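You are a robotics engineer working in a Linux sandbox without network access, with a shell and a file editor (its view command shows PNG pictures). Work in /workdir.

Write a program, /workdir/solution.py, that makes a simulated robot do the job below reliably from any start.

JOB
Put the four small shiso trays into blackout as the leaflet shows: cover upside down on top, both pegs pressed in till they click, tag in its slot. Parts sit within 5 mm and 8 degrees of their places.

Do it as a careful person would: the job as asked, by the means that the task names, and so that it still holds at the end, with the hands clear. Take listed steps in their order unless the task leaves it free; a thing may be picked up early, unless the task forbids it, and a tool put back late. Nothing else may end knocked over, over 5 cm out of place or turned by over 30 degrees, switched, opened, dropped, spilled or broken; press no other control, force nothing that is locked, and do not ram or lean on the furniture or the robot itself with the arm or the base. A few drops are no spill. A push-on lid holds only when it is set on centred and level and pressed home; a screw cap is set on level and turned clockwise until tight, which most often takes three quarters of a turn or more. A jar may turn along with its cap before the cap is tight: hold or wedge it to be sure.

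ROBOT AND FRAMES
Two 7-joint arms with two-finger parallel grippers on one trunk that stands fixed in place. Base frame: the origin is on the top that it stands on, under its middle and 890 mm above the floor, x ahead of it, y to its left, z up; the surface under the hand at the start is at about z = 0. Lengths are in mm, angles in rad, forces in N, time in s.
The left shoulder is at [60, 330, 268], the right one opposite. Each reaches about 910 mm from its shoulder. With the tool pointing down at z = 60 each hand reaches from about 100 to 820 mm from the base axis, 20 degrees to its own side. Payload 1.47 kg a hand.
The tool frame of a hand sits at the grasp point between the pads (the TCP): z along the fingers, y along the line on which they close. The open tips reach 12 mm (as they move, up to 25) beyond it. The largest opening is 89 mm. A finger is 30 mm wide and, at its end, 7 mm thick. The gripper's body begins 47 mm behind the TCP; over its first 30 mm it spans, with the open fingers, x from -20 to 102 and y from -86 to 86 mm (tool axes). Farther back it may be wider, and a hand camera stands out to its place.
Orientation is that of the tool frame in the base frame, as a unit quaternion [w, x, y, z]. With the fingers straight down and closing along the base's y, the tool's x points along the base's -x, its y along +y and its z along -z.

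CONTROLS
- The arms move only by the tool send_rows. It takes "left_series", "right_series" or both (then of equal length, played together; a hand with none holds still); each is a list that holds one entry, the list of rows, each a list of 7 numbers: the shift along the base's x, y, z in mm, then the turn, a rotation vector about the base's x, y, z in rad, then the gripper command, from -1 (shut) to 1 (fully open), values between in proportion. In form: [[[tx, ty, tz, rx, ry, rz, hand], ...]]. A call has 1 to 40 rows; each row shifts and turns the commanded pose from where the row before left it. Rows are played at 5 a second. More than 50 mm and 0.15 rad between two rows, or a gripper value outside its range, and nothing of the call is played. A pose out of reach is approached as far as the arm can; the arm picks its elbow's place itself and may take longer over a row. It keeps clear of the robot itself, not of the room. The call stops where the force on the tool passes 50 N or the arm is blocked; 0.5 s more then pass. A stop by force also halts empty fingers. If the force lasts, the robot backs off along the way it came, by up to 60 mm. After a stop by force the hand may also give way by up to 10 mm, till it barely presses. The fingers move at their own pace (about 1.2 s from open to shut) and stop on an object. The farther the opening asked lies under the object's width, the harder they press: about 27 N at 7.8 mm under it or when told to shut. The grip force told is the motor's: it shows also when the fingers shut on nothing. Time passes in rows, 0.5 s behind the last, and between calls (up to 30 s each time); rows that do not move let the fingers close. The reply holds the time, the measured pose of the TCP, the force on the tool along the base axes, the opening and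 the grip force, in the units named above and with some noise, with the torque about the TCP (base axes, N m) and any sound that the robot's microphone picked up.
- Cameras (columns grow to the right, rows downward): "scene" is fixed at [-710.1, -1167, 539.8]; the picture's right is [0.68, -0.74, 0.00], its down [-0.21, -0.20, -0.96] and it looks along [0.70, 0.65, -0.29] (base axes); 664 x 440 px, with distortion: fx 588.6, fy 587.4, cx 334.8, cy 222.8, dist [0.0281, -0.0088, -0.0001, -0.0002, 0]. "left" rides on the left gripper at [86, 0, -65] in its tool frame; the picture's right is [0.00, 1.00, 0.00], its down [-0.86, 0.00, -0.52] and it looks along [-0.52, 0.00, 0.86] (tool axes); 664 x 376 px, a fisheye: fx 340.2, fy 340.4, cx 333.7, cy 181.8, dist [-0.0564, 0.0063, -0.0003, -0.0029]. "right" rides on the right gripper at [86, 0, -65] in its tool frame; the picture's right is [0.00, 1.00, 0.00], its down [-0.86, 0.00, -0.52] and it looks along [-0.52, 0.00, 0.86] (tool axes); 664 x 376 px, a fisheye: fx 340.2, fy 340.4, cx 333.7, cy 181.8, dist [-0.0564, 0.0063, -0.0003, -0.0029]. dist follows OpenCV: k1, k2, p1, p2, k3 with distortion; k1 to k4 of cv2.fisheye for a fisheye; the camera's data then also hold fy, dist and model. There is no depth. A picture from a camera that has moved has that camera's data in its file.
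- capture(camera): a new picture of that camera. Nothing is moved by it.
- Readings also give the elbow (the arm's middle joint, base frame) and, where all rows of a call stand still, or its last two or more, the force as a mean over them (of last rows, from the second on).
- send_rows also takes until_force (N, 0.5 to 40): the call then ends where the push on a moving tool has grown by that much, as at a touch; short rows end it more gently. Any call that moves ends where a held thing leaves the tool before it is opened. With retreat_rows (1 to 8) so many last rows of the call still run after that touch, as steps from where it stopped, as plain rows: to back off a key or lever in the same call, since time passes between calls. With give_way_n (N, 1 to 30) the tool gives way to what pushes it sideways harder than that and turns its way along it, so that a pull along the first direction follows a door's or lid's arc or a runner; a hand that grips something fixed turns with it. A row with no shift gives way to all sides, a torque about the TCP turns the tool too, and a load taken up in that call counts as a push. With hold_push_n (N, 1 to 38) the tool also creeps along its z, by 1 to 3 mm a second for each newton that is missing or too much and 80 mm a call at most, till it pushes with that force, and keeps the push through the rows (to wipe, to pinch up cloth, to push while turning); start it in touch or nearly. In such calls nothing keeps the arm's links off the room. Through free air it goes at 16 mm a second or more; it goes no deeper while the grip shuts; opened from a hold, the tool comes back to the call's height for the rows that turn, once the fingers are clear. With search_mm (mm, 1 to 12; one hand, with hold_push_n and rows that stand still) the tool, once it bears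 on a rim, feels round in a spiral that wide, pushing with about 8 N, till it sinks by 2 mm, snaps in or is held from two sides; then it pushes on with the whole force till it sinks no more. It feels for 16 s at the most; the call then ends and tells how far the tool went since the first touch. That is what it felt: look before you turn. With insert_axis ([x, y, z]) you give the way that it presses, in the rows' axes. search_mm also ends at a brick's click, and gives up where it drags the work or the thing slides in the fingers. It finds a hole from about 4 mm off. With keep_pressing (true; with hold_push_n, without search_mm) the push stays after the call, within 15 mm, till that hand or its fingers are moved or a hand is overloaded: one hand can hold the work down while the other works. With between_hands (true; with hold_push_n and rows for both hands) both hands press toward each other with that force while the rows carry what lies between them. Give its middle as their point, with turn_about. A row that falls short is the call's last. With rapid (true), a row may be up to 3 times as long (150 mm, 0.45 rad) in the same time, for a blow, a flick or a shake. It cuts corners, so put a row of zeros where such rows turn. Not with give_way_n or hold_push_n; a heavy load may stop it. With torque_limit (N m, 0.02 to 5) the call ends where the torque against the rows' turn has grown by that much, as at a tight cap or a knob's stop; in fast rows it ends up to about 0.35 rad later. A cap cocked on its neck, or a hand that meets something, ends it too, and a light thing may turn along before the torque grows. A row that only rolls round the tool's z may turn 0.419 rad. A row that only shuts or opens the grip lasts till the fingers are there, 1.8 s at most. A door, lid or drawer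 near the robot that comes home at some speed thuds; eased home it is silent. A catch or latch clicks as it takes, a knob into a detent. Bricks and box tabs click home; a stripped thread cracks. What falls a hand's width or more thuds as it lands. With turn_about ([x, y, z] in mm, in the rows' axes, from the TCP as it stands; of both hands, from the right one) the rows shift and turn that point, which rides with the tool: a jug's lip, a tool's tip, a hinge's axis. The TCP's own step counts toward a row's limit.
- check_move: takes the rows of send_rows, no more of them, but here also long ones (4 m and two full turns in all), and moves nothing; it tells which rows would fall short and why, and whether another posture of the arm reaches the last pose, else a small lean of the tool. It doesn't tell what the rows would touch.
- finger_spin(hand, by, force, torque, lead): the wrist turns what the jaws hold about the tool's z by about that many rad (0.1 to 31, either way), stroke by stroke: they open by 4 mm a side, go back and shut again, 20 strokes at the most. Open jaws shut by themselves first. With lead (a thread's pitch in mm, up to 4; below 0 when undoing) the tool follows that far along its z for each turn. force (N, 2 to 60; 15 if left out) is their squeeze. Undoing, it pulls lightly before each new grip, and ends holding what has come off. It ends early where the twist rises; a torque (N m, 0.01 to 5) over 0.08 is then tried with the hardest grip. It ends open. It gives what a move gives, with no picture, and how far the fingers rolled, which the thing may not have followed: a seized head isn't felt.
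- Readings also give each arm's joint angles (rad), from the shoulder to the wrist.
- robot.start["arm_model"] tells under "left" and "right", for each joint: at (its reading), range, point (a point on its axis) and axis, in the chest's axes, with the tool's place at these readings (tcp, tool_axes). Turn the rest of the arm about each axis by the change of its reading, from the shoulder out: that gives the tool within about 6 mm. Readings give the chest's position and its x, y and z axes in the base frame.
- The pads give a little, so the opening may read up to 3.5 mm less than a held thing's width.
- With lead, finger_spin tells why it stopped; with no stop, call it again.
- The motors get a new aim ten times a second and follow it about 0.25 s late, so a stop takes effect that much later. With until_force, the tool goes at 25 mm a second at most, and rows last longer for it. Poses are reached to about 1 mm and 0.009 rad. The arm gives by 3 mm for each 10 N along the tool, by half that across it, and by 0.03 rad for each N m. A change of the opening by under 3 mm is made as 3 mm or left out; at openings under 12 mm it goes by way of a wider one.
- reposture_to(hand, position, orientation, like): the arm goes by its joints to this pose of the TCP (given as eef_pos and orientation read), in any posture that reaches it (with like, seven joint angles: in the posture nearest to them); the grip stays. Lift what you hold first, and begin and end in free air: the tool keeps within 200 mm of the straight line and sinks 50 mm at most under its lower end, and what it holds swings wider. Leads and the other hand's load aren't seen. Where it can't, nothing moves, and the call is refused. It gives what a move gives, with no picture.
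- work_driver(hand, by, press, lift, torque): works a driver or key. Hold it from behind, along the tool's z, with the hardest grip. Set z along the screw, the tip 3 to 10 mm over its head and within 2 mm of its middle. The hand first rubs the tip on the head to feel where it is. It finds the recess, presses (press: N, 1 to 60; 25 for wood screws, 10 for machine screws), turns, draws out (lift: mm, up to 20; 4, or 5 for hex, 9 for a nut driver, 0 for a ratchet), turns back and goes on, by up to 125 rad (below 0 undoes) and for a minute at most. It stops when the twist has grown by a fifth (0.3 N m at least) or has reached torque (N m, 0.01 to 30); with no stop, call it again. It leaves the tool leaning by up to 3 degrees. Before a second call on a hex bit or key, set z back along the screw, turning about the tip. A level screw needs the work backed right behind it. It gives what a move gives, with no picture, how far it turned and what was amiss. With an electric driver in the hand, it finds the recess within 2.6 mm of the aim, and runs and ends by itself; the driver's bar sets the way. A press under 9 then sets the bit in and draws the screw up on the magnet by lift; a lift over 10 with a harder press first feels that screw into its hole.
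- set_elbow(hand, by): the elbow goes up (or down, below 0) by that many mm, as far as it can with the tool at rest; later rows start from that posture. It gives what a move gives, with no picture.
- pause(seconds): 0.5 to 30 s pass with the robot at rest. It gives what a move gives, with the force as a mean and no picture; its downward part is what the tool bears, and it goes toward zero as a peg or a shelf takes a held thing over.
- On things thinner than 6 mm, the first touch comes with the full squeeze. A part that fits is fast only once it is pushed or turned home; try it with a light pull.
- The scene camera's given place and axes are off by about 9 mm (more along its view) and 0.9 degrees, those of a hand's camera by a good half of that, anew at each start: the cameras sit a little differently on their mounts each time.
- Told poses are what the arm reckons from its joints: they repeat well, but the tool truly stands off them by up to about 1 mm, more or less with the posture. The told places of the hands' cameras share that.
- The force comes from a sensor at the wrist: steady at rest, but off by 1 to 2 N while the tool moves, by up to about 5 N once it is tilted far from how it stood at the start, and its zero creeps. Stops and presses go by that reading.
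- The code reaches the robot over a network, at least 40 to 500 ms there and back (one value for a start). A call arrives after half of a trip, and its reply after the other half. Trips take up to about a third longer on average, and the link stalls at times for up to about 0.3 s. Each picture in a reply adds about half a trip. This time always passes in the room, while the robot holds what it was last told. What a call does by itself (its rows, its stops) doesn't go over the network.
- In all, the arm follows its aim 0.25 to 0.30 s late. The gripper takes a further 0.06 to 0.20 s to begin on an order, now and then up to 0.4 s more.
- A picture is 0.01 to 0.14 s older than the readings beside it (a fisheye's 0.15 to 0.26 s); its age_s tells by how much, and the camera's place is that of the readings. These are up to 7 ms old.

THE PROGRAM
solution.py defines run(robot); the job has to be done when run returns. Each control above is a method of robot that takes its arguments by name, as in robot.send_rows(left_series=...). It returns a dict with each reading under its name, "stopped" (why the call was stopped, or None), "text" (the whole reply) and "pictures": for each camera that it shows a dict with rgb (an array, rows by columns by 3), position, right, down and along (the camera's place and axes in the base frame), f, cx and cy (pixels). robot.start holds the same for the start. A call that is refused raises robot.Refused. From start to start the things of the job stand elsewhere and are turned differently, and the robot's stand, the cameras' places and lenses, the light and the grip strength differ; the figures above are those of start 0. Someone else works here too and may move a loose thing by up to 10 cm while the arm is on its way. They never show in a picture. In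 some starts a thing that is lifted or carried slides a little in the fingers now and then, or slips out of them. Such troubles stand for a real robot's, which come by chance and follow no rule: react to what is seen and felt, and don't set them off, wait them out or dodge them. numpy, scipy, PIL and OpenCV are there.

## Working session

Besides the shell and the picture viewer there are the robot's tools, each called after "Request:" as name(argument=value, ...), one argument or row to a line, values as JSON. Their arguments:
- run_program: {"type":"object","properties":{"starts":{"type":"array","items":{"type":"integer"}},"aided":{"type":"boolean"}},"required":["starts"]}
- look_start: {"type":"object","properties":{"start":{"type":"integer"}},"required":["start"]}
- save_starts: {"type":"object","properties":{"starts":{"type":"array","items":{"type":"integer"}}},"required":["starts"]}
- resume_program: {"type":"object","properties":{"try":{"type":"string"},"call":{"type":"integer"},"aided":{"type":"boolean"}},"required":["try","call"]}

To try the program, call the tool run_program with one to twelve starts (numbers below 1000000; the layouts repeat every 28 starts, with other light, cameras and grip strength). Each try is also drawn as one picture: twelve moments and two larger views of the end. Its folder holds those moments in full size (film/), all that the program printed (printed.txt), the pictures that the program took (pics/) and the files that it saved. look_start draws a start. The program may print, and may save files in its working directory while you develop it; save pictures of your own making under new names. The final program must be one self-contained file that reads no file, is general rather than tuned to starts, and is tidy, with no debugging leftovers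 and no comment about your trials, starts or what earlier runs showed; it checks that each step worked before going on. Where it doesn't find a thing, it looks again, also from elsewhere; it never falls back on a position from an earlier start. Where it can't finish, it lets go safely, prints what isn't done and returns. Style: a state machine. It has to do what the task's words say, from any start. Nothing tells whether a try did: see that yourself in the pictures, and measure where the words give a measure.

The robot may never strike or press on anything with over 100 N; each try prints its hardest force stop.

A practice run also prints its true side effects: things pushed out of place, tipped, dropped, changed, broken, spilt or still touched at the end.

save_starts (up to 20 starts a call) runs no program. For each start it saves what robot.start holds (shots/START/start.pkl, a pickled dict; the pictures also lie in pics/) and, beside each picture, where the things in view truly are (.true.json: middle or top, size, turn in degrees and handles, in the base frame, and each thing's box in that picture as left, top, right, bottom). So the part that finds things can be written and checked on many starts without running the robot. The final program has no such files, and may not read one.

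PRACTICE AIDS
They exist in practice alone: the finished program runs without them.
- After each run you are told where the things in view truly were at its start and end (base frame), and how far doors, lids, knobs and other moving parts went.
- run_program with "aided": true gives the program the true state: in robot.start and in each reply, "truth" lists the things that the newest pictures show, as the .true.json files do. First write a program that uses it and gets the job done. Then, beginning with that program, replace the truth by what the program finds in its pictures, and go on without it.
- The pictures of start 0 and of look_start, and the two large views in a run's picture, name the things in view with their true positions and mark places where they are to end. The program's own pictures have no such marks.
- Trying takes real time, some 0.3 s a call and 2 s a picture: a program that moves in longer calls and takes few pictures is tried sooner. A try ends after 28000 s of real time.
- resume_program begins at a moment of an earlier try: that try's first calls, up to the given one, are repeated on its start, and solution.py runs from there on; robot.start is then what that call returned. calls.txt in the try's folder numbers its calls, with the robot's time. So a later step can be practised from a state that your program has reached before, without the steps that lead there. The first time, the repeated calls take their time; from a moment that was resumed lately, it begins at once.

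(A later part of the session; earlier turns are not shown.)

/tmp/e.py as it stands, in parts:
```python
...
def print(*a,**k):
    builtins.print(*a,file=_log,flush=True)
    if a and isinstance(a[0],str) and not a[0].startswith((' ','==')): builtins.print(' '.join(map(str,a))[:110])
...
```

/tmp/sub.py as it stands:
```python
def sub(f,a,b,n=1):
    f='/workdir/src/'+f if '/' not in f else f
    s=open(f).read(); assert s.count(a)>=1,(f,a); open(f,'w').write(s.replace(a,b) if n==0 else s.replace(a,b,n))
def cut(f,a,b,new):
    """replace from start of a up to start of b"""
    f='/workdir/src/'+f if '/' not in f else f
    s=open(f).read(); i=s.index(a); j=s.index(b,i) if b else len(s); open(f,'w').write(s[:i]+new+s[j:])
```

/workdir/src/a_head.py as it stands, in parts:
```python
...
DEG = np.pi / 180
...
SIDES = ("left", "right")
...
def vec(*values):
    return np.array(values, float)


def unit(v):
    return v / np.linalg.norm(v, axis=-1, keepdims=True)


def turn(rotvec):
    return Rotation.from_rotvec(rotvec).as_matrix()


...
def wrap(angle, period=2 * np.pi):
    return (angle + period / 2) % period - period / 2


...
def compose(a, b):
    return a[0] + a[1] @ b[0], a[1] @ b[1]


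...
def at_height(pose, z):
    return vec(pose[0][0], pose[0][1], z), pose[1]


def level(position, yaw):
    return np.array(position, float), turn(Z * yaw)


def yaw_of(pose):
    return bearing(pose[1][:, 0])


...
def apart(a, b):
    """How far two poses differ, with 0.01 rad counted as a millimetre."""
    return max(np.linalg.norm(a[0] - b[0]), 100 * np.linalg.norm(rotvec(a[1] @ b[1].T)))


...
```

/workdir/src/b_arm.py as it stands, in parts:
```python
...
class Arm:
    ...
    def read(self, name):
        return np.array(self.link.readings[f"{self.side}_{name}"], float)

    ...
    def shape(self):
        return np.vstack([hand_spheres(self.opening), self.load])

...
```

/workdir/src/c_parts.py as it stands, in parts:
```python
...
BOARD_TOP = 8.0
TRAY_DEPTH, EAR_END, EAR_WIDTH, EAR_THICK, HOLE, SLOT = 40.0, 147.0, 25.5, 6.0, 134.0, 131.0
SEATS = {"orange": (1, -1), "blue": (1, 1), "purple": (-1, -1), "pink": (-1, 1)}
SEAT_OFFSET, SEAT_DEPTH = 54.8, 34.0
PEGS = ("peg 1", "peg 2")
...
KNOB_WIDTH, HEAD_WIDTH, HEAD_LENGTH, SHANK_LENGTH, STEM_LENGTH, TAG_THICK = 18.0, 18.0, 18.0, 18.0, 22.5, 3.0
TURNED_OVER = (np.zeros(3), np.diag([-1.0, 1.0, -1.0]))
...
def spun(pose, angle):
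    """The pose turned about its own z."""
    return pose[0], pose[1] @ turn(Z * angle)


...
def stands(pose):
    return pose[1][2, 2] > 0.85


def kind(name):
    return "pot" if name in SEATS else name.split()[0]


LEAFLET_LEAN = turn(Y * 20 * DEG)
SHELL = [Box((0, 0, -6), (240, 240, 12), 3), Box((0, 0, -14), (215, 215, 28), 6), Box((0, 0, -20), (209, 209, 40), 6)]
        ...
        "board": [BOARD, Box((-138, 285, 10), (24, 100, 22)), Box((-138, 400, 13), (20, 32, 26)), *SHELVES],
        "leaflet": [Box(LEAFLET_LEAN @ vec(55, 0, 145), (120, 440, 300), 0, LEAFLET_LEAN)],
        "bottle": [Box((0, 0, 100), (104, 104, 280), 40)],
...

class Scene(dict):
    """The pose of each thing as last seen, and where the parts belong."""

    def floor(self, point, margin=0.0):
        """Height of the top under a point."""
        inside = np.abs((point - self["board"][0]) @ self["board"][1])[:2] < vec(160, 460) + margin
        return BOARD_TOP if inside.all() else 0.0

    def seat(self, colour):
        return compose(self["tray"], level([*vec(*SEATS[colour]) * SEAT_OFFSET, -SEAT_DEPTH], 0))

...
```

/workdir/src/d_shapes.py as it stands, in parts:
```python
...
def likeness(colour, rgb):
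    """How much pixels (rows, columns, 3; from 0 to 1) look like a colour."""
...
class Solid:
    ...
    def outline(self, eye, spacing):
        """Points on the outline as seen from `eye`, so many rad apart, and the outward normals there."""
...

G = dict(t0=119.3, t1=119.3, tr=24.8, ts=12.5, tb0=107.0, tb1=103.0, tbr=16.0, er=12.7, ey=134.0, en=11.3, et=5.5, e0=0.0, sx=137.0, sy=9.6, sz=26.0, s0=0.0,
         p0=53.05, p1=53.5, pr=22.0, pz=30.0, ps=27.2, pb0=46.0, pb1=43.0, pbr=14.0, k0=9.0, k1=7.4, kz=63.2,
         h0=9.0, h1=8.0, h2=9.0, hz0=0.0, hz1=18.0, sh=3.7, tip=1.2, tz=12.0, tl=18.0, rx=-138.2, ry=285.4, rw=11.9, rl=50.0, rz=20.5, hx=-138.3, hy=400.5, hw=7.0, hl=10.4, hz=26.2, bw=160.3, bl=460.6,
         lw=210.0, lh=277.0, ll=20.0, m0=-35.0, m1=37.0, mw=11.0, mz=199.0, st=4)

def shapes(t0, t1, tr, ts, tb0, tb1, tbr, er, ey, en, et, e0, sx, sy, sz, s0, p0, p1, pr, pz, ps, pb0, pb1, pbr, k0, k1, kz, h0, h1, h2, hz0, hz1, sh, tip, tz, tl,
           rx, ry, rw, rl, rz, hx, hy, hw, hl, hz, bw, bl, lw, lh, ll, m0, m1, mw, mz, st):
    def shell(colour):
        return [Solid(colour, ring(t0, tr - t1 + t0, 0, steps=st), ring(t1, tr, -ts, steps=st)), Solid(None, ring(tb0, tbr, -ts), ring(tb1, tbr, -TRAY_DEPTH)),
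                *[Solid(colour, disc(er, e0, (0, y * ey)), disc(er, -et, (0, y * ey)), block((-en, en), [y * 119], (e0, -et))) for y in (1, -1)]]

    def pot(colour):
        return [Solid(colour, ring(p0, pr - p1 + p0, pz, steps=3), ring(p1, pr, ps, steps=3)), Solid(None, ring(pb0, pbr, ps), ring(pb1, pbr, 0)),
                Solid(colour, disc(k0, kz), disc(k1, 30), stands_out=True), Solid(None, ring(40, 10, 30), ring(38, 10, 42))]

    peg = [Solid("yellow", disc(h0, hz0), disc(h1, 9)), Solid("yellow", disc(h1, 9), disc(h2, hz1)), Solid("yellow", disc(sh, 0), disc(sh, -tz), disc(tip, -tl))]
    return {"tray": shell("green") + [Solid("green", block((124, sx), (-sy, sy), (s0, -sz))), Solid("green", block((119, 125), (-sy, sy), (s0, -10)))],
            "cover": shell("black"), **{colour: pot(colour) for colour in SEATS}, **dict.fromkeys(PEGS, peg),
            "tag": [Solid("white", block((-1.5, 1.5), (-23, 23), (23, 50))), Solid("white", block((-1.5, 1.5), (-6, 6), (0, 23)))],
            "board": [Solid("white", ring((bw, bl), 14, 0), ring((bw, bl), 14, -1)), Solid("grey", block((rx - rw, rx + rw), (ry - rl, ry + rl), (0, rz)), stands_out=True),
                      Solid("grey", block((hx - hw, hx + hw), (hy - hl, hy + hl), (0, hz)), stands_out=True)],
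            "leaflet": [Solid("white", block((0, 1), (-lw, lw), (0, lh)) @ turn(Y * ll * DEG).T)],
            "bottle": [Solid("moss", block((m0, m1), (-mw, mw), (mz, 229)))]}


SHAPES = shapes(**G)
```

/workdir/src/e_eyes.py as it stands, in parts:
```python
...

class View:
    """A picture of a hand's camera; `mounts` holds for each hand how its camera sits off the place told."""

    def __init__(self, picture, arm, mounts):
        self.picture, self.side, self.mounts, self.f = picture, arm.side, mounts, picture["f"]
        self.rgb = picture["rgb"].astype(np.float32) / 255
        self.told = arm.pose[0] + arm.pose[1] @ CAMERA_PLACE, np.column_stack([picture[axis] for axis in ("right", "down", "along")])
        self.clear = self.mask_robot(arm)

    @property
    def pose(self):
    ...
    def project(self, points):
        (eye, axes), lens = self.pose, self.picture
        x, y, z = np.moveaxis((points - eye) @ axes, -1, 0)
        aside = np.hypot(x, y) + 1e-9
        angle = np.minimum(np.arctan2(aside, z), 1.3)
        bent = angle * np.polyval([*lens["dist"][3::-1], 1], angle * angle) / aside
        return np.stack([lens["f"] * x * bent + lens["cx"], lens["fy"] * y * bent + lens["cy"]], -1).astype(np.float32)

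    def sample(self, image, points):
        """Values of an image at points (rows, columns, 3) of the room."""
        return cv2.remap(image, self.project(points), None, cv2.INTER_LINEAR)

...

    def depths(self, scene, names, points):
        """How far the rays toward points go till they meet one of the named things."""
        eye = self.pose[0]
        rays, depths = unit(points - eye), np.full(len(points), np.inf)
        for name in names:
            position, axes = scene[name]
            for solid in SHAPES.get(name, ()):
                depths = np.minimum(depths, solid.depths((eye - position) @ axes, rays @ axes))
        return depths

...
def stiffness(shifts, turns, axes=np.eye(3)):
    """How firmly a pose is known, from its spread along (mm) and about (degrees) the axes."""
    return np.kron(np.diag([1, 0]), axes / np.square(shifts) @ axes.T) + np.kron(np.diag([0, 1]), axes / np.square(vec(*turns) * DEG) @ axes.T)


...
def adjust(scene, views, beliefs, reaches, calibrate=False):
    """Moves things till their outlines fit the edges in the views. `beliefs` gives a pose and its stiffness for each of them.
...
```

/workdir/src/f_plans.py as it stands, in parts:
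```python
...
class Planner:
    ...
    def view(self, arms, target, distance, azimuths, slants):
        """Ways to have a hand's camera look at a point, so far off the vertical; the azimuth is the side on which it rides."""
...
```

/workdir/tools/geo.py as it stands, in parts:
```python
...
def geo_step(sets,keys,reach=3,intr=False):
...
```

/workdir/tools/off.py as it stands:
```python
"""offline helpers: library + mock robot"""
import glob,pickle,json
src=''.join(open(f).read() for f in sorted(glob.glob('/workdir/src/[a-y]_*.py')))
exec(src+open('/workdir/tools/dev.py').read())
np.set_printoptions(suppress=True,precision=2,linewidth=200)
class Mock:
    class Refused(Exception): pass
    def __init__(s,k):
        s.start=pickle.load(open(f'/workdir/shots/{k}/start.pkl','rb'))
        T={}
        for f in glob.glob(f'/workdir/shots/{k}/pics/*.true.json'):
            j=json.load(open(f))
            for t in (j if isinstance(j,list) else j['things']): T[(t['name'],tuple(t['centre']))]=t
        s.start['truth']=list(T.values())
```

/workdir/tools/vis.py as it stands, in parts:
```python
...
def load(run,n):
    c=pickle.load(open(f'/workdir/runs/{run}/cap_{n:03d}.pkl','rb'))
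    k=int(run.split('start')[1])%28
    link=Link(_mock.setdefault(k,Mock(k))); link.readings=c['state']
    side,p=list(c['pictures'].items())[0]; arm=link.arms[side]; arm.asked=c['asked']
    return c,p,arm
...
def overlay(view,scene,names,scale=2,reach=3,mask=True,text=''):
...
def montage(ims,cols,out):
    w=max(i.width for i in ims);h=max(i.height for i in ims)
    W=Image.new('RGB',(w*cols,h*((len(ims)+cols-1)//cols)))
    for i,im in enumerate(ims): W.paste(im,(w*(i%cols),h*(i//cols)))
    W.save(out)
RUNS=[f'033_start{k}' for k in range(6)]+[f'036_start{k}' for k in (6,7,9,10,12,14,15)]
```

```bash
cd /workdir && python3 - <<'E'
exec(open('/tmp/sub.py').read())
cut('d_shapes.py',"G = dict(","\n\ndef shapes",'''G = dict(t0=119.4, t1=118.8, tr=24.0, ts=12.7, tb0=107.0, tb1=103.0, tbr=16.0, er=12.7, ey=134.0, en=11.2, et=3.8, e0=1.2, sx=137.0, sy=9.7, sz=26.5, s0=1.2,
         p0=53.1, p1=53.5, pr=22.0, pz=29.8, ps=26.9, pb0=46.0, pb1=43.0, pbr=14.0, k0=9.0, k1=6.0, kz=63.0,
         h0=9.0, h1=8.0, h2=9.0, hz0=0.0, hz1=18.0, sh=3.7, tip=1.2, tz=12.0, tl=18.0, rx=-138.2, ry=285.0, rw=11.8, rl=50.0, rz=20.5, hx=-138.3, hy=400.1, hw=7.0, hl=10.4, hz=26.3, bw=160.3, bl=460.3,
         lw=210.3, lh=275.5, ll=20.0, m0=-34.0, m1=37.0, mw=10.8, mz=198.0, st=3)
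''')
cut('c_parts.py','    def floor(self, point','    def seat(','''    def floor(self, name, point):
        """Height of the top on which a thing would lie at a point."""
        heights = [0.0]
        for other, half, z, bears in TOPS:
            if other in self and kind(name) in bears and (np.abs((point - self[other][0]) @ self[other][1])[:2] < half).all():
                heights.append(self[other][0][2] + self[other][1][2, 2] * z)
        return max(heights)

    def resting(self, name, pose):
        """The nearest pose in which a thing lies flat on the top under it. Small parts that stand keep their height."""
        (position, axes), small = pose, kind(name) in SMALL
        if small and abs(axes[2, 2]) < 0.7:
            along = unit(axes[:, 2] * [1, 1, 0])
            return at_height((position, np.column_stack([Z, np.cross(along, Z), along])), self.floor(name, position) + SMALL[kind(name)] / 2)
        upright = level(position, yaw_of(pose))
        if axes[2, 2] < 0:
            return at_height((position, upright[1] @ np.diag([1.0, -1.0, -1.0])), self.floor(name, position) + HEAD_LENGTH * small)
        return upright if small else at_height(upright, self.floor(name, position) + FOOT.get(name, 0))

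''')
sub('c_parts.py','''

class Scene(dict):''','''
SMALL, FOOT = {"peg": HEAD_WIDTH, "tag": TAG_THICK}, {"tray": TRAY_DEPTH, "cover": TRAY_DEPTH, "board": BOARD_TOP}
# Tops that things lie on: whose it is, its half sides, its z and the kinds that it bears.
TOPS = [("board", (160, 460), 0, ("tray", "cover", "pot", *SMALL)), ("tray", (100, 100), -SEAT_DEPTH, ("pot",)),
        ("tray", (100, 100), 0, ("cover",)), ("cover", (103, 103), -TRAY_DEPTH, SMALL)]


class Scene(dict):''')
E
cat >> src/e_eyes.py <<'E'


def support(scene, views, name):
    """How many points of a thing's outline lie on an edge, and how many should."""
    edges = [view.edges(scene, name, 2) for view in views]
    return sum(e.strengths @ np.exp(-(e.offsets / 1.4) ** 2) for e in edges), sum(len(e.offsets) for e in edges)


def probes(name, pose, band):
    """Points just inside (weight 1) and outside (weight -1) of a thing's outline as seen from above."""
    eye, colour, found = (Z * 5000 - pose[0]) @ pose[1], SHAPES[name][0].colour, []
    for solid in SHAPES[name]:
        if solid.colour == colour:
            points, normals = solid.outline(eye, 1.5 * band / 5000)
            rays = unit(points + normals * band / 2 - eye)
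            free = np.all([np.isinf(other.depths(eye, rays)) for other in SHAPES[name]], 0)
            found += [np.column_stack([(points - normals * sign * band / 2) @ pose[1].T + pose[0], np.full(len(points), sign)])[free] for sign in (1, -1)]
    return np.vstack(found)


def peaks(scene, views, name, stance, centre, half, count):
    """Poses, turned from a stance about the vertical, at which the views show a thing's colour within its outline."""
    band, period = SEARCH[kind(name)]
    step, colour = band / 2, SHAPES[name][0].colour
    points = probes(name, stance, band)
    size = np.linalg.norm(points[:, :2], axis=1).max()
    pad = int(size / step) + 2
    xs, ys = (np.arange(-(h // step) - pad, h // step + pad + 1) * step + c for c, h in zip(centre, half))
    masks = [view.unexplained(scene, name) for view in views]
    images = [np.dstack([np.minimum(likeness(colour, view.rgb), 1.2) * mask, mask]) for view, mask in zip(views, masks)]
    maps, heights = {}, np.round(points[:, 2] / (2 * band)) * 2 * band
    for z in np.unique(heights):
        grid = np.stack(np.meshgrid(xs, ys, [points[heights == z, 2].mean()], indexing="ij"), -1)[:, :, 0]
        total = sum(view.sample(image, grid) * view.sharpness(grid)[..., None] for view, image in zip(views, images))
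        maps[z] = cv2.blur(total[..., 0] / (total[..., 1] + 0.05), (2, 2)).astype(np.float32)
    yaws = np.linspace(0, period, int(period * size / band) + 1, endpoint=False)
    votes = np.zeros((len(yaws), len(xs) - 2 * pad, len(ys) - 2 * pad), np.float32)
    for vote, yaw in zip(votes, yaws):
        cells = np.ceil(points[:, :3] @ turn(Z * yaw).T / step).astype(int) + pad
        for (i, j, _), z, weight in zip(cells, heights, points[:, 3]):
            (np.add if weight > 0 else np.subtract)(vote, maps[z][i:i + vote.shape[0], j:j + vote.shape[1]], out=vote)
    best, found = votes.max(0) / len(points) * 2, []
    while len(found) < count and best.max() > 0.12:
        i, j = np.unravel_index(best.argmax(), best.shape)
        found.append(compose(level([xs[i + pad], ys[j + pad], 0], yaws[votes[:, i, j].argmax()]), stance))
        best[max(i - 6, 0):i + 7, max(j - 6, 0):j + 7] = 0
    return found


# For each kind: the width of the outline's band in a search, and the turn after which the outline is about the same.
SEARCH = {"board": (20, np.pi), "leaflet": (20, 2 * np.pi), "bottle": (10, np.pi), "tray": (12, np.pi / 2), "cover": (12, np.pi / 2),
          "pot": (8, np.pi / 2), "peg": (5, 2 * np.pi)}
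LYING = np.column_stack([Z, -Y, X])
STANCES = {"cover": [level([0, 0, 48], 0), (Z * 8, TURNED_OVER[1]), (Z * 48, TURNED_OVER[1])], "tray": [level([0, 0, 48], 0)], "pot": [level([0, 0, 8], 0)], "board": [level([0, 0, 8], 0)],
           "peg": [(Z * 17, LYING), level([0, 0, 29], 0), (Z * 26, TURNED_OVER[1]), level([0, 0, 58], 0), (Z * 97, LYING)]}
TABLE = vec(330, 0), vec(400, 850)
WIDE, NARROW = (12, 7, 4, 2.5, 2), (4, 2.5, 2)
Sighting = collections.namedtuple("Sighting", "pose hits count")


def merit(sighting):
    return sighting.hits / (sighting.count + 8)


class Eyes:
    """Finds the things in the pictures of the hands' cameras and keeps the scene up to date."""

    def __init__(self, link, scene):
        self.link, self.scene = link, scene
        self.mounts = dict.fromkeys(SIDES, level([0, 0, 0], 0))

    def picture(self, arm):
        self.link.rest()
        return View(self.link.robot.capture(camera=arm.side)["pictures"][arm.side], arm, self.mounts)

    def fit(self, name, views, pose, firmness, reaches):
        trial = Scene(self.scene, **{name: pose})
        adjust(trial, views, {name: (pose, firmness)}, reaches)
        return Sighting(trial[name], *support(trial, views, name))

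    def flat(self, name, pose, loose=8.0):
        """The stiffness of a thing that lies flat."""
        if kind(name) in SMALL and stands(pose):
            return stiffness((loose, loose, 4), (1, 1, 1))
        return stiffness((loose, loose, 0.5), (0.15, 0.15, loose * (3 if kind(name) in SMALL else 1)))

    def sight(self, name, views, pose, reaches=WIDE):
        """Fits a thing near a pose: as lying flat or, if that fits much better, as tilted."""
        rest = self.scene.resting(name, pose)
        flat = self.fit(name, views, rest, self.flat(name, rest), reaches)
        if merit(flat) > 0.8 or kind(name) not in ("pot", "cover", "peg"):
            return flat
        lean = 15 if kind(name) == "peg" else 5
        tilted = self.fit(name, views, pose if apart(pose, rest) > 3 else flat.pose, stiffness((8, 8, 5), (lean,) * 3), reaches)
        return tilted if merit(tilted) > 1.1 * merit(flat) + 0.02 else flat

    def search(self, name, views, region=TABLE):
        """The best sighting of a thing within a region (middle, half sides), if it is a convincing one."""
        others = Scene({other: pose for other, pose in self.scene.items() if other != name})
        period, found = SEARCH[kind(name)][1], []
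        for stance in STANCES.get(kind(name), [level([0, 0, 0], 0)]):
            for pose in peaks(others, views, name, stance, *region, 3 if kind(name) == "peg" else 2):
                rest = others.resting(name, pose)
                first = self.fit(name, views, rest, self.flat(name, rest), WIDE[:3])
                turns = np.arange(0, 2 * np.pi - 0.1, period) if kind(name) != "pot" and merit(first) > 0.25 else [0]
                found += [self.sight(name, views, (first.pose[0], turn(Z * angle) @ first.pose[1]), WIDE[1:]) for angle in turns]
            if found and max(map(merit, found)) > 0.75:
                break
        self.found = sorted(found, key=merit)[::-1]
        return max(found, key=merit, default=None)

    def calibrate(self, views):
        """Fits the cameras' mounts together with all things that are known."""
        beliefs = {name: (pose, stiffness((8, 8, 3), (3, 3, 8)) if apart(pose, self.scene.resting(name, pose)) > 2.5 else self.flat(name, pose))
                   for name, pose in self.scene.items() if name in ("board", "tray", "cover", *SEATS)}
        adjust(self.scene, views, beliefs, WIDE, calibrate=True)
E
python3 - <<'E'
exec(open('/tmp/sub.py').read())
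sub('e_eyes.py','''    def depths(self, scene, names, points):''','''    def unexplained(self, scene, name):
        """The clear part of the picture, less what shows things that could be taken for the named one."""
        mask = self.clear.copy()
        for other in LOOKALIKES.get(kind(name), ()):
            if other in scene:
                points = np.vstack([solid.outline((self.pose[0] - scene[other][0]) @ scene[other][1], 0.03)[0] for solid in SHAPES[other]])
                points = points @ scene[other][1].T + scene[other][0]
                points = points[(points - self.pose[0]) @ self.pose[1][:, 2] > 0]
                if len(points):
                    cv2.fillConvexPoly(mask, cv2.convexHull(self.project(points).round().astype(np.int32)), 0)
        return mask

    def sharpness(self, points):
        """The weight of this view for points: 1 at 400 mm, more from nearer by."""
        return 400 ** 2 / ((points - self.pose[0]) ** 2).sum(-1)

    def depths(self, scene, names, points):''')
sub('e_eyes.py','''

class View:''','''
LOOKALIKES = {"peg": (*SEATS, *PEGS, "leaflet"), "cover": ("leaflet",), "bottle": ("tray", "leaflet"), "leaflet": ("board",)}


class View:''')
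E
cat > /tmp/v8.py <<'E'
exec(open('/workdir/tools/vis.py').read())
import sys
for run in RUNS[int(sys.argv[1])::2]:
    ref=Scene(pickle.load(open(f'/tmp/fit3_{run}.pkl','rb'))[0]); e=Eyes(None,Scene())
    views=[View(*load(run,n)[1:],e.mounts) for n in range(1,15)]; line=run
    for name in ('tray',*SEATS,'cal','board','leaflet','cover','bottle','cal2',*PEGS):
        t=time.time()
        if name=='cal': e.calibrate(views[:8]); continue
        if name=='cal2': e.calibrate(views); continue
        s=e.search(name,views if name in PEGS else views[:8])
        if s is None: line+=f' {name}:NONE'; continue
        e.scene[name]=s.pose
        r=min((ref[n] for n in (PEGS if name in PEGS else [name])),key=lambda p:np.linalg.norm(p[0]-s.pose[0]))
        d=np.linalg.norm((s.pose[0]-r[0])[:2]); y=wrap(yaw_of(s.pose)-yaw_of(r),{'pot':90,'cover':180,'bottle':180}.get(kind(name),360)*DEG)/DEG*(name not in PEGS)
        other=[merit(f) for f in e.found if apart(f.pose,s.pose)>15 and not(kind(name) in('cover','bottle') and apart(f.pose,spun(s.pose,np.pi))<15)]
        line+=f' {name[:3]} {merit(s):.2f}/{max(other,default=0):.2f} {d:.0f},{y:.0f} {time.time()-t:.1f}s|'
    print(line)
E
python3 /tmp/v8.py 0 > /tmp/o0 & python3 /tmp/v8.py 1 > /tmp/o1; wait; cat /tmp/o0 /tmp/o1
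```

```text
033_start0 tra 0.27/0.26 3,-1 0.7s| ora 0.58/0.12 2,1 0.3s| blu 0.55/0.00 4,1 0.3s| pur 0.46/0.00 7,1 0.3s| pin 0.52/0.14 5,1 0.3s| boa 0.34/0.26 237,180 0.4s| lea 0.34/0.18 57,-0 0.3s| cov 0.77/0.66 1,-0 0.6s| bot 0.35/0.25 446,-79 0.2s| peg 0.83/0.83 1,0 1.1s| peg 0.83/0.35 1,0 1.0s|
033_start2 tra 0.36/0.33 6,-1 0.5s| ora 0.57/0.20 0,-0 0.3s| blu 0.69/0.00 0,-0 0.3s| pur 0.75/0.00 1,-0 0.3s| pin 0.63/0.00 1,-0 0.3s| boa 0.61/0.47 0,-0 0.5s| lea 0.46/0.29 4,-0 0.3s| cov 0.82/0.66 0,-0 0.9s| bot 0.37/0.33 442,-81 0.2s| peg 0.83/0.54 1,-0 2.1s| peg 0.62/0.54 1,-0 5.0s|
033_start4 tra 0.61/0.56 1,-0 0.7s| ora 0.67/0.23 0,0 0.2s| blu 0.65/0.00 2,-1 0.3s| pur 0.62/0.00 3,0 0.3s| pin 0.59/0.00 4,-1 0.3s| boa 0.19/0.14 972,177 0.3s| lea 0.20/0.16 54,0 0.2s| cov 0.77/0.63 0,-0 0.6s| bot 0.41/0.25 463,10 0.2s| peg 0.80/0.50 2,0 1.0s| peg 0.77/0.30 1,0 1.0s|
036_start6 tra 0.40/0.37 1,0 0.6s| ora 0.59/0.00 1,0 0.3s| blu 0.59/0.27 1,-1 0.2s| pur 0.55/0.00 3,0 0.3s| pin 0.48/0.16 2,-0 0.3s| boa 0.16/0.15 937,178 0.3s| lea 0.26/0.10 53,-0 0.3s| cov 0.79/0.63 0,-0 0.9s| bot 0.37/0.21 471,11 0.2s| peg 0.74/0.70 1,-0 4.8s| peg 0.78/0.44 1,0 1.0s|
036_start9 tra 0.43/0.39 4,0 0.5s| ora 0.38/0.10 4,1 0.2s| blu 0.33/0.00 6,-1 0.3s| pur 0.40/0.13 6,0 0.3s| pin 0.39/0.13 5,1 0.3s| boa 0.56/0.45 1,-0 0.4s| lea 0.48/0.32 3,0 0.2s| cov 0.71/0.69 0,0 2.3s| bot 0.34/0.18 446,-80 0.2s| peg 0.83/0.23 1,0 0.9s| peg 0.89/0.67 1,-0 1.9s|
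036_start12 tra 0.28/0.28 2,-0 0.4s| ora 0.55/0.15 2,0 0.2s| blu 0.64/0.38 1,0 0.2s| pur 0.64/0.00 2,1 0.3s| pin 0.52/0.10 2,0 0.3s| boa 0.55/0.40 1,-0 0.4s| lea 0.23/0.11 56,-0 0.3s| cov 0.76/0.64 1,0 0.7s| bot 0.43/0.25 480,8 0.2s| peg 0.83/0.44 2,0 1.1s| peg 0.83/0.41 1,-0 1.9s|
036_start15 tra 0.47/0.41 5,-0 0.7s| ora 0.52/0.00 6,-0 0.3s| blu 0.48/0.00 2,0 0.3s| pur 0.45/0.00 7,1 0.3s| pin 0.48/0.00 6,-0 0.4s| boa 0.60/0.45 1,-0 0.4s| lea 0.34/0.21 55,0 0.2s| cov 0.78/0.66 0,0 1.0s| bot 0.37/0.28 441,-79 0.2s| peg 0.85/0.39 1,0 0.9s| peg 0.88/0.53 1,-0 1.8s|
033_start1 tra 0.19/0.00 8,-180 0.3s| ora 0.34/0.15 10,-0 0.3s| blu 0.34/0.18 6,1 0.3s| pur 0.31/0.04 10,-1 0.3s| pin 0.32/0.15 12,-0 0.3s| boa 0.15/0.06 251,91 0.3s| lea 0.15/0.14 144,-90 0.3s| cov 0.73/0.58 0,-0 2.3s| bot 0.38/0.20 441,-81 0.2s| peg 0.79/0.69 1,0 1.2s| peg 0.69/0.46 1,0 5.1s|
033_start3 tra 0.19/0.16 9,-180 0.3s| ora 0.55/0.12 3,0 0.3s| blu 0.58/0.00 3,0 0.3s| pur 0.52/0.00 5,0 0.3s| pin 0.53/0.11 4,0 0.3s| boa 0.59/0.44 0,-0 0.4s| lea 0.34/0.13 58,-0 0.3s| cov 0.77/0.58 0,-0 1.0s| bot 0.34/0.23 445,-79 0.2s| peg 0.88/0.87 0,-0 1.8s| peg 0.87/0.87 0,-0 1.8s|
033_start5 tra 0.31/0.29 5,-1 0.5s| ora 0.41/0.09 7,0 0.2s| blu 0.45/0.00 6,1 0.3s| pur 0.43/0.12 6,0 0.3s| pin 0.46/0.13 7,-0 0.3s| boa 0.61/0.51 1,-0 0.4s| lea 0.35/0.17 59,-0 0.3s| cov 0.75/0.64 0,-0 2.2s| bot 0.38/0.24 447,-79 0.2s| peg 0.80/0.47 1,0 1.0s| peg 0.76/0.31 1,0 1.1s|
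036_start7 tra 0.26/0.22 3,-0 0.5s| ora 0.57/0.22 4,0 0.2s| blu 0.75/0.00 4,-1 0.3s| pur 0.69/0.17 3,-1 0.3s| pin 0.59/0.25 2,-0 0.3s| boa 0.11/0.07 780,-180 0.3s| lea 0.36/0.35 266,179 0.3s| cov 0.70/0.59 0,-0 1.5s| bot 0.31/0.25 405,-76 0.2s| peg 0.88/0.63 1,0 1.0s| peg 0.78/0.29 1,-0 1.0s|
036_start10 tra 0.32/0.26 3,-1 0.5s| ora 0.65/0.00 2,-0 0.3s| blu 0.51/0.18 5,0 0.3s| pur 0.42/0.16 6,0 0.3s| pin 0.51/0.17 6,-2 0.3s| boa 0.17/0.12 1102,178 0.2s| lea 0.39/0.17 66,-0 0.2s| cov 0.80/0.64 0,-0 0.6s| bot 0.33/0.31 462,9 0.2s| peg 0.88/0.86 0,-0 1.1s| peg 0.86/0.54 1,-0 1.1s|
036_start14 tra 0.47/0.42 5,-0 0.7s| ora 0.53/0.00 3,-0 0.3s| blu 0.50/0.16 5,-0 0.2s| pur 0.56/0.00 6,-0 0.3s| pin 0.53/0.00 4,1 0.3s| boa 0.08/0.06 232,4 0.3s| lea 0.45/0.31 55,-0 0.2s| cov 0.77/0.64 0,0 0.6s| bot 0.34/0.23 1,-1 0.2s| peg 0.75/0.73 1,0 5.2s| peg 0.73/0.72 0,-0 5.0s|
```

```bash
cd /workdir && cat > /tmp/v9.py <<'E'
exec(open('/workdir/tools/vis.py').read())
ims=[]
for run in ['033_start0','036_start14','036_start7','033_start4']:
    sc,m,B=pickle.load(open(f'/tmp/fit3_{run}.pkl','rb')); views=[View(*load(run,n)[1:],m) for n in range(1,9)]
    for col,z in (('white',8),('moss',220)):
        grid=np.stack(np.meshgrid(np.arange(900,-200,-5.),np.arange(1000,-1000,-5.),[z],indexing='ij'),-1)[:,:,0]
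        tot=sum(v.sample(np.dstack([np.minimum(likeness(col,v.rgb),1.2)*v.clear,v.clear]),grid)*v.sharpness(grid)[...,None] for v in views)
        ims.append(Image.fromarray((tot[...,0]/(tot[...,1]+.05)*200).astype(np.uint8)).convert('RGB').resize((600,330)))
    ims.append(overlay(views[7 if run!='036_start7' else 2],Scene(sc),['leaflet','bottle','board'],.9))
montage(ims,3,'/workdir/view/a.png')
E
python3 /tmp/v9.py
```

```text
(no output)
```

View /workdir/view/a.png

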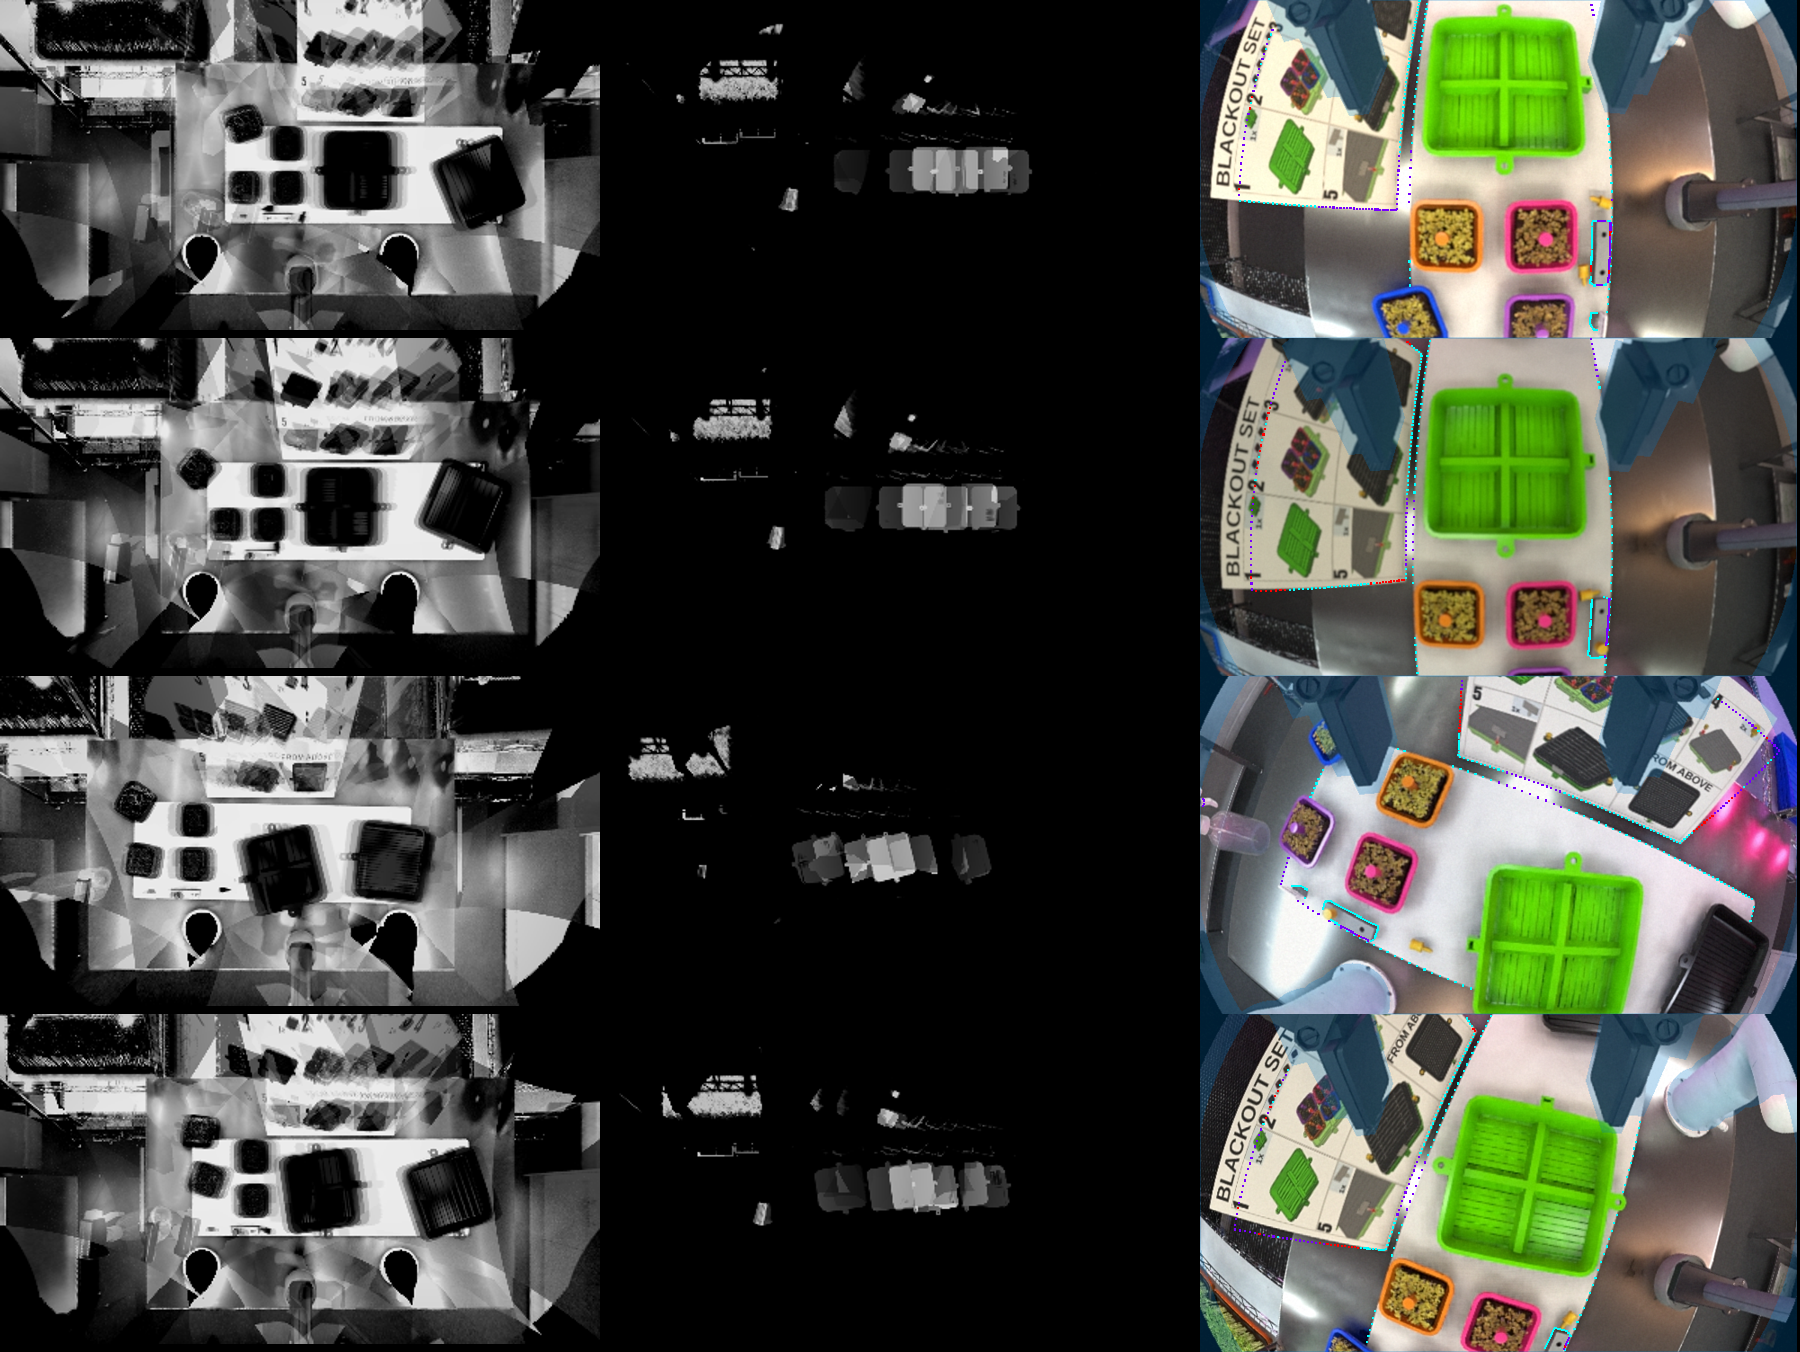

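```bash
cd /workdir && python3 - <<'E'
exec(open('/tmp/sub.py').read())
sub('d_shapes.py',"lh=275.5, ll=20.0","lh=297.0, ll=26.0")
sub('e_eyes.py','''"leaflet": ("board",)}''','''"leaflet": ("board",),
              "board": ("tray", "cover", *SEATS)}''')
sub('e_eyes.py','''        maps[z] = cv2.blur(total[..., 0] / (total[..., 1] + 0.05), (2, 2)).astype(np.float32)''','''        usual = total[..., 0].sum() / (total[..., 1].sum() + 1e-6)
        maps[z] = cv2.blur((total[..., 0] + 0.05 * usual) / (total[..., 1] + 0.05), (2, 2)).astype(np.float32)''')
E
cat > /tmp/v3.py <<'E'
exec(open('/workdir/tools/vis.py').read()); exec(open('/workdir/tools/geo.py').read())
SHAPES=shapes(**G)
data=[]
for run in RUNS:
    sc,m,B=pickle.load(open(f'/tmp/fit3_{run}.pkl','rb')); sc=Scene(sc)
    B={k:(sc[k],np.eye(6)*1e4) if k!='leaflet' else B[k] for k in ('leaflet','tray')}
    data.append((sc,m,B,[View(*load(run,n)[1:],m) for n in range(1,15)]))
keys='lw lh ll'.split()
for it,reach in enumerate((12,10,8,6,4,3,2)):
    for sc,m,B,views in data: adjust(sc,views,B,(reach,reach))
    sd,res=geo_step([(m,B,[(v,sc,{n:n for n in B}) for v in views]) for sc,m,B,views in data],keys,reach)
    print({k:float(G[k]) for k in keys},res['leaflet',0])
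E
python3 /tmp/v3.py
```

```text
{'lw': 210.99, 'lh': 298.09, 'll': 28.41} (10113, np.float64(0.25), np.float64(0.54))
{'lw': 211.05, 'lh': 301.98, 'll': 28.69} (10044, np.float64(0.18), np.float64(0.46))
{'lw': 211.03, 'lh': 303.78, 'll': 28.75} (9911, np.float64(0.2), np.float64(0.41))
{'lw': 211.0, 'lh': 304.04, 'll': 28.67} (9835, np.float64(0.12), np.float64(0.37))
{'lw': 210.98, 'lh': 304.31, 'll': 28.56} (9811, np.float64(0.11), np.float64(0.38))
{'lw': 210.98, 'lh': 304.6, 'll': 28.45} (9784, np.float64(0.09), np.float64(0.37))
{'lw': 210.99, 'lh': 304.97, 'll': 28.32} (9730, np.float64(0.07), np.float64(0.37))
```

```bash
cd /workdir && python3 - <<'E'
exec(open('/tmp/sub.py').read())
sub('d_shapes.py',"lw=210.3, lh=297.0, ll=26.0","lw=211.0, lh=304.0, ll=28.3")
sub('c_parts.py',"LEAFLET_LEAN = turn(Y * 20 * DEG)","LEAFLET_LEAN = turn(Y * 28 * DEG)")
sub('c_parts.py',"vec(55, 0, 145), (120, 440, 300)","vec(52, 0, 155), (120, 440, 320)")
sub('/tmp/v8.py',"('tray',*SEATS,'cal','board','leaflet','cover','bottle','cal2',*PEGS)","(*SEATS,'tray','cal','tray','cover','board','leaflet','bottle','cal2',*PEGS)")
sub('/tmp/v8.py',"        line+=f' {name[:3]}","        if name not in SEATS: line+=f' {name[:3]}")
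sub('/tmp/v8.py',"    print(line)","    print(line); pickle.dump((dict(e.scene),e.mounts),open(f'/tmp/found_{run}.pkl','wb'))")
E
python3 /tmp/v8.py 0 > /tmp/o0 & python3 /tmp/v8.py 1 > /tmp/o1; wait; cat /tmp/o0 /tmp/o1
```

```text
033_start0 tra 0.27/0.26 3,-1 0.8s| tra 0.93/0.83 0,0 0.8s| cov 0.84/0.66 0,-0 0.8s| boa 0.63/0.51 1,-0 0.5s| lea 0.69/0.44 2,-0 0.3s| bot 0.35/0.21 446,-79 0.2s| peg 0.84/0.82 1,0 1.1s| peg 0.82/0.73 1,-0 1.0s|
033_start2 tra 0.36/0.33 6,-1 0.6s| tra 0.91/0.81 0,-0 0.8s| cov 0.83/0.68 0,-0 0.8s| boa 0.54/0.46 41,-180 0.5s| lea 0.70/0.45 3,-0 0.3s| bot 0.37/0.33 442,-81 0.2s| peg 0.78/0.71 1,0 3.4s| peg 0.52/0.51 0,0 5.7s|
033_start4 tra 0.61/0.56 1,-0 0.9s| tra 0.94/0.85 0,-0 0.9s| cov 0.77/0.63 0,-0 0.7s| boa 0.63/0.43 2,-0 0.5s| lea 0.60/0.37 3,0 0.3s| bot 0.41/0.25 463,10 0.2s| peg 0.88/0.53 2,0 1.1s| peg 0.77/0.32 1,0 1.2s|
036_start6 tra 0.40/0.37 1,0 0.8s| tra 0.92/0.84 0,-0 0.9s| cov 0.79/0.63 0,-0 1.0s| boa 0.56/0.40 2,-0 0.6s| lea 0.63/0.35 2,0 0.3s| bot 0.37/0.21 471,11 0.2s| peg 0.82/0.74 1,-0 1.2s| peg 0.84/0.53 0,-0 2.4s|
036_start9 tra 0.43/0.39 4,0 0.8s| tra 0.94/0.84 0,0 1.2s| cov 0.79/0.67 0,0 1.3s| boa 0.59/0.47 1,-0 0.5s| lea 0.64/0.41 2,0 0.5s| bot 0.34/0.18 446,-80 0.3s| peg 0.83/0.26 1,0 2.0s| peg 0.89/0.69 1,-0 3.1s|
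036_start12 tra 0.28/0.28 2,-0 0.7s| tra 0.91/0.82 0,-0 1.8s| cov 0.83/0.64 0,-0 1.9s| boa 0.61/0.46 1,-0 0.7s| lea 0.70/0.46 2,0 0.5s| bot 0.43/0.25 480,8 0.4s| peg 0.83/0.44 2,0 2.2s| peg 0.83/0.35 1,-0 2.7s|
036_start15 tra 0.47/0.42 5,-0 1.1s| tra 0.94/0.84 0,0 1.1s| cov 0.80/0.68 0,-0 1.3s| boa 0.63/0.48 1,-0 1.2s| lea 0.71/0.10 2,0 0.6s| bot 0.37/0.28 442,-79 0.5s| peg 0.86/0.40 1,0 2.3s| peg 0.88/0.54 1,-0 4.0s|
033_start1 tra 0.19/0.00 8,-180 0.4s| tra 0.92/0.82 0,-0 0.8s| cov 0.74/0.59 0,-0 2.1s| boa 0.59/0.47 1,-0 0.4s| lea 0.65/0.40 2,0 0.3s| bot 0.38/0.20 441,-81 0.2s| peg 0.82/0.81 2,0 1.0s| peg 0.81/0.66 1,0 1.0s|
033_start3 tra 0.19/0.16 9,-180 0.4s| tra 0.92/0.83 0,0 0.8s| cov 0.82/0.62 0,0 0.9s| boa 0.64/0.49 0,-0 0.5s| lea 0.68/0.16 2,-0 0.3s| bot 0.34/0.23 445,-79 0.2s| peg 0.88/0.86 0,-0 2.0s| peg 0.87/0.86 0,-0 2.1s|
033_start5 tra 0.31/0.29 5,-1 0.7s| tra 0.93/0.86 0,-0 0.9s| cov 0.75/0.64 0,-0 2.1s| boa 0.64/0.53 1,-0 0.5s| lea 0.68/0.43 2,-0 0.3s| bot 0.38/0.24 447,-79 0.2s| peg 0.80/0.47 1,0 1.1s| peg 0.75/0.34 1,0 1.2s|
036_start7 tra 0.26/0.22 3,-0 0.6s| tra 0.86/0.77 1,0 0.6s| cov 0.69/0.56 0,-0 1.6s| boa 0.74/0.43 0,0 0.5s| lea 0.71/0.40 1,0 0.3s| bot 0.31/0.25 405,-76 0.2s| peg 0.88/0.61 1,0 1.1s| peg 0.78/0.29 1,-0 1.2s|
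036_start10 tra 0.32/0.26 3,-1 0.7s| tra 0.93/0.82 0,0 0.9s| cov 0.80/0.64 0,-0 0.7s| boa 0.73/0.67 0,-180 0.4s| lea 0.74/0.45 1,-0 0.4s| bot 0.33/0.31 462,9 0.3s| peg 0.87/0.85 0,0 1.3s| peg 0.85/0.54 1,0 1.6s|
036_start14 tra 0.47/0.42 5,-0 1.6s| tra 0.89/0.79 1,0 1.6s| cov 0.77/0.64 0,0 1.2s| boa 0.63/0.55 1,0 0.6s| lea 0.67/0.38 3,-0 0.4s| bot 0.34/0.23 1,-1 0.3s| peg 0.79/0.37 1,0 1.6s| peg 0.84/0.55 0,-0 4.0s|
```

```bash
cd /workdir && cat > /tmp/v10.py <<'E'
exec(open('/workdir/tools/vis.py').read())
ims=[]
for run in ['033_start0','036_start14','036_start7','033_start4','036_start10','036_start9']:
    sc,m,B=pickle.load(open(f'/tmp/fit3_{run}.pkl','rb')); sc=Scene(sc)
    for n in (1,2,3):
        v=View(*load(run,n)[1:],m); P=sc['bottle'][0]+Z*225; u=v.project(P)
        if not(10<u[0]<650 and 10<u[1]<366): continue
        print(run,n,cv2.cvtColor(v.sample(v.rgb,P+np.array([[sc['bottle'][1][:,0]*a for a in(-20,0,20)]])),cv2.COLOR_RGB2HSV)[0].round(2).tolist()[1],sc['bottle'][0])
        s=2.5; im=overlay(v,sc,['bottle'],s,3,True); u=(vec(664,376)-u)*s
        ims.append(im.crop((int(u[0]-180),int(u[1]-180),int(u[0]+180),int(u[1]+180))))
montage(ims,5,'/workdir/view/a.png')
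E
python3 /tmp/v10.py
```

```text
033_start0 1 [106.16999816894531, 0.5400000214576721, 0.4300000071525574] [239.27 363.65  -0.15]
033_start0 2 [103.1500015258789, 0.550000011920929, 0.38999998569488525] [239.27 363.65  -0.15]
033_start0 3 [92.76000213623047, 0.20000000298023224, 0.7799999713897705] [239.27 363.65  -0.15]
036_start14 1 [106.11000061035156, 0.6100000143051147, 0.4399999976158142] [238.96 413.41  -0.14]
036_start14 2 [101.33999633789062, 0.4099999964237213, 0.3799999952316284] [238.96 413.41  -0.14]
036_start14 3 [103.12000274658203, 0.3100000023841858, 0.6800000071525574] [238.96 413.41  -0.14]
033_start4 1 [111.11000061035156, 0.5799999833106995, 0.4099999964237213] [238.79 463.49  -0.13]
033_start4 2 [113.37000274658203, 0.2800000011920929, 0.5400000214576721] [238.79 463.49  -0.13]
033_start4 3 [118.51000213623047, 0.3400000035762787, 0.5799999833106995] [238.79 463.49  -0.13]
036_start10 1 [121.23999786376953, 0.4000000059604645, 0.47999998927116394] [239.08 363.34  -0.09]
036_start10 2 [115.33999633789062, 0.49000000953674316, 0.47999998927116394] [239.08 363.34  -0.09]
036_start10 3 [147.55999755859375, 0.1899999976158142, 0.6700000166893005] [239.08 363.34  -0.09]
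036_start9 1 [103.2300033569336, 0.5299999713897705, 0.5400000214576721] [239.   363.73  -0.14]
036_start9 2 [101.77999877929688, 0.47999998927116394, 0.550000011920929] [239.   363.73  -0.14]
036_start9 3 [97.87999725341797, 0.25, 0.7099999785423279] [239.   363.73  -0.14]
```

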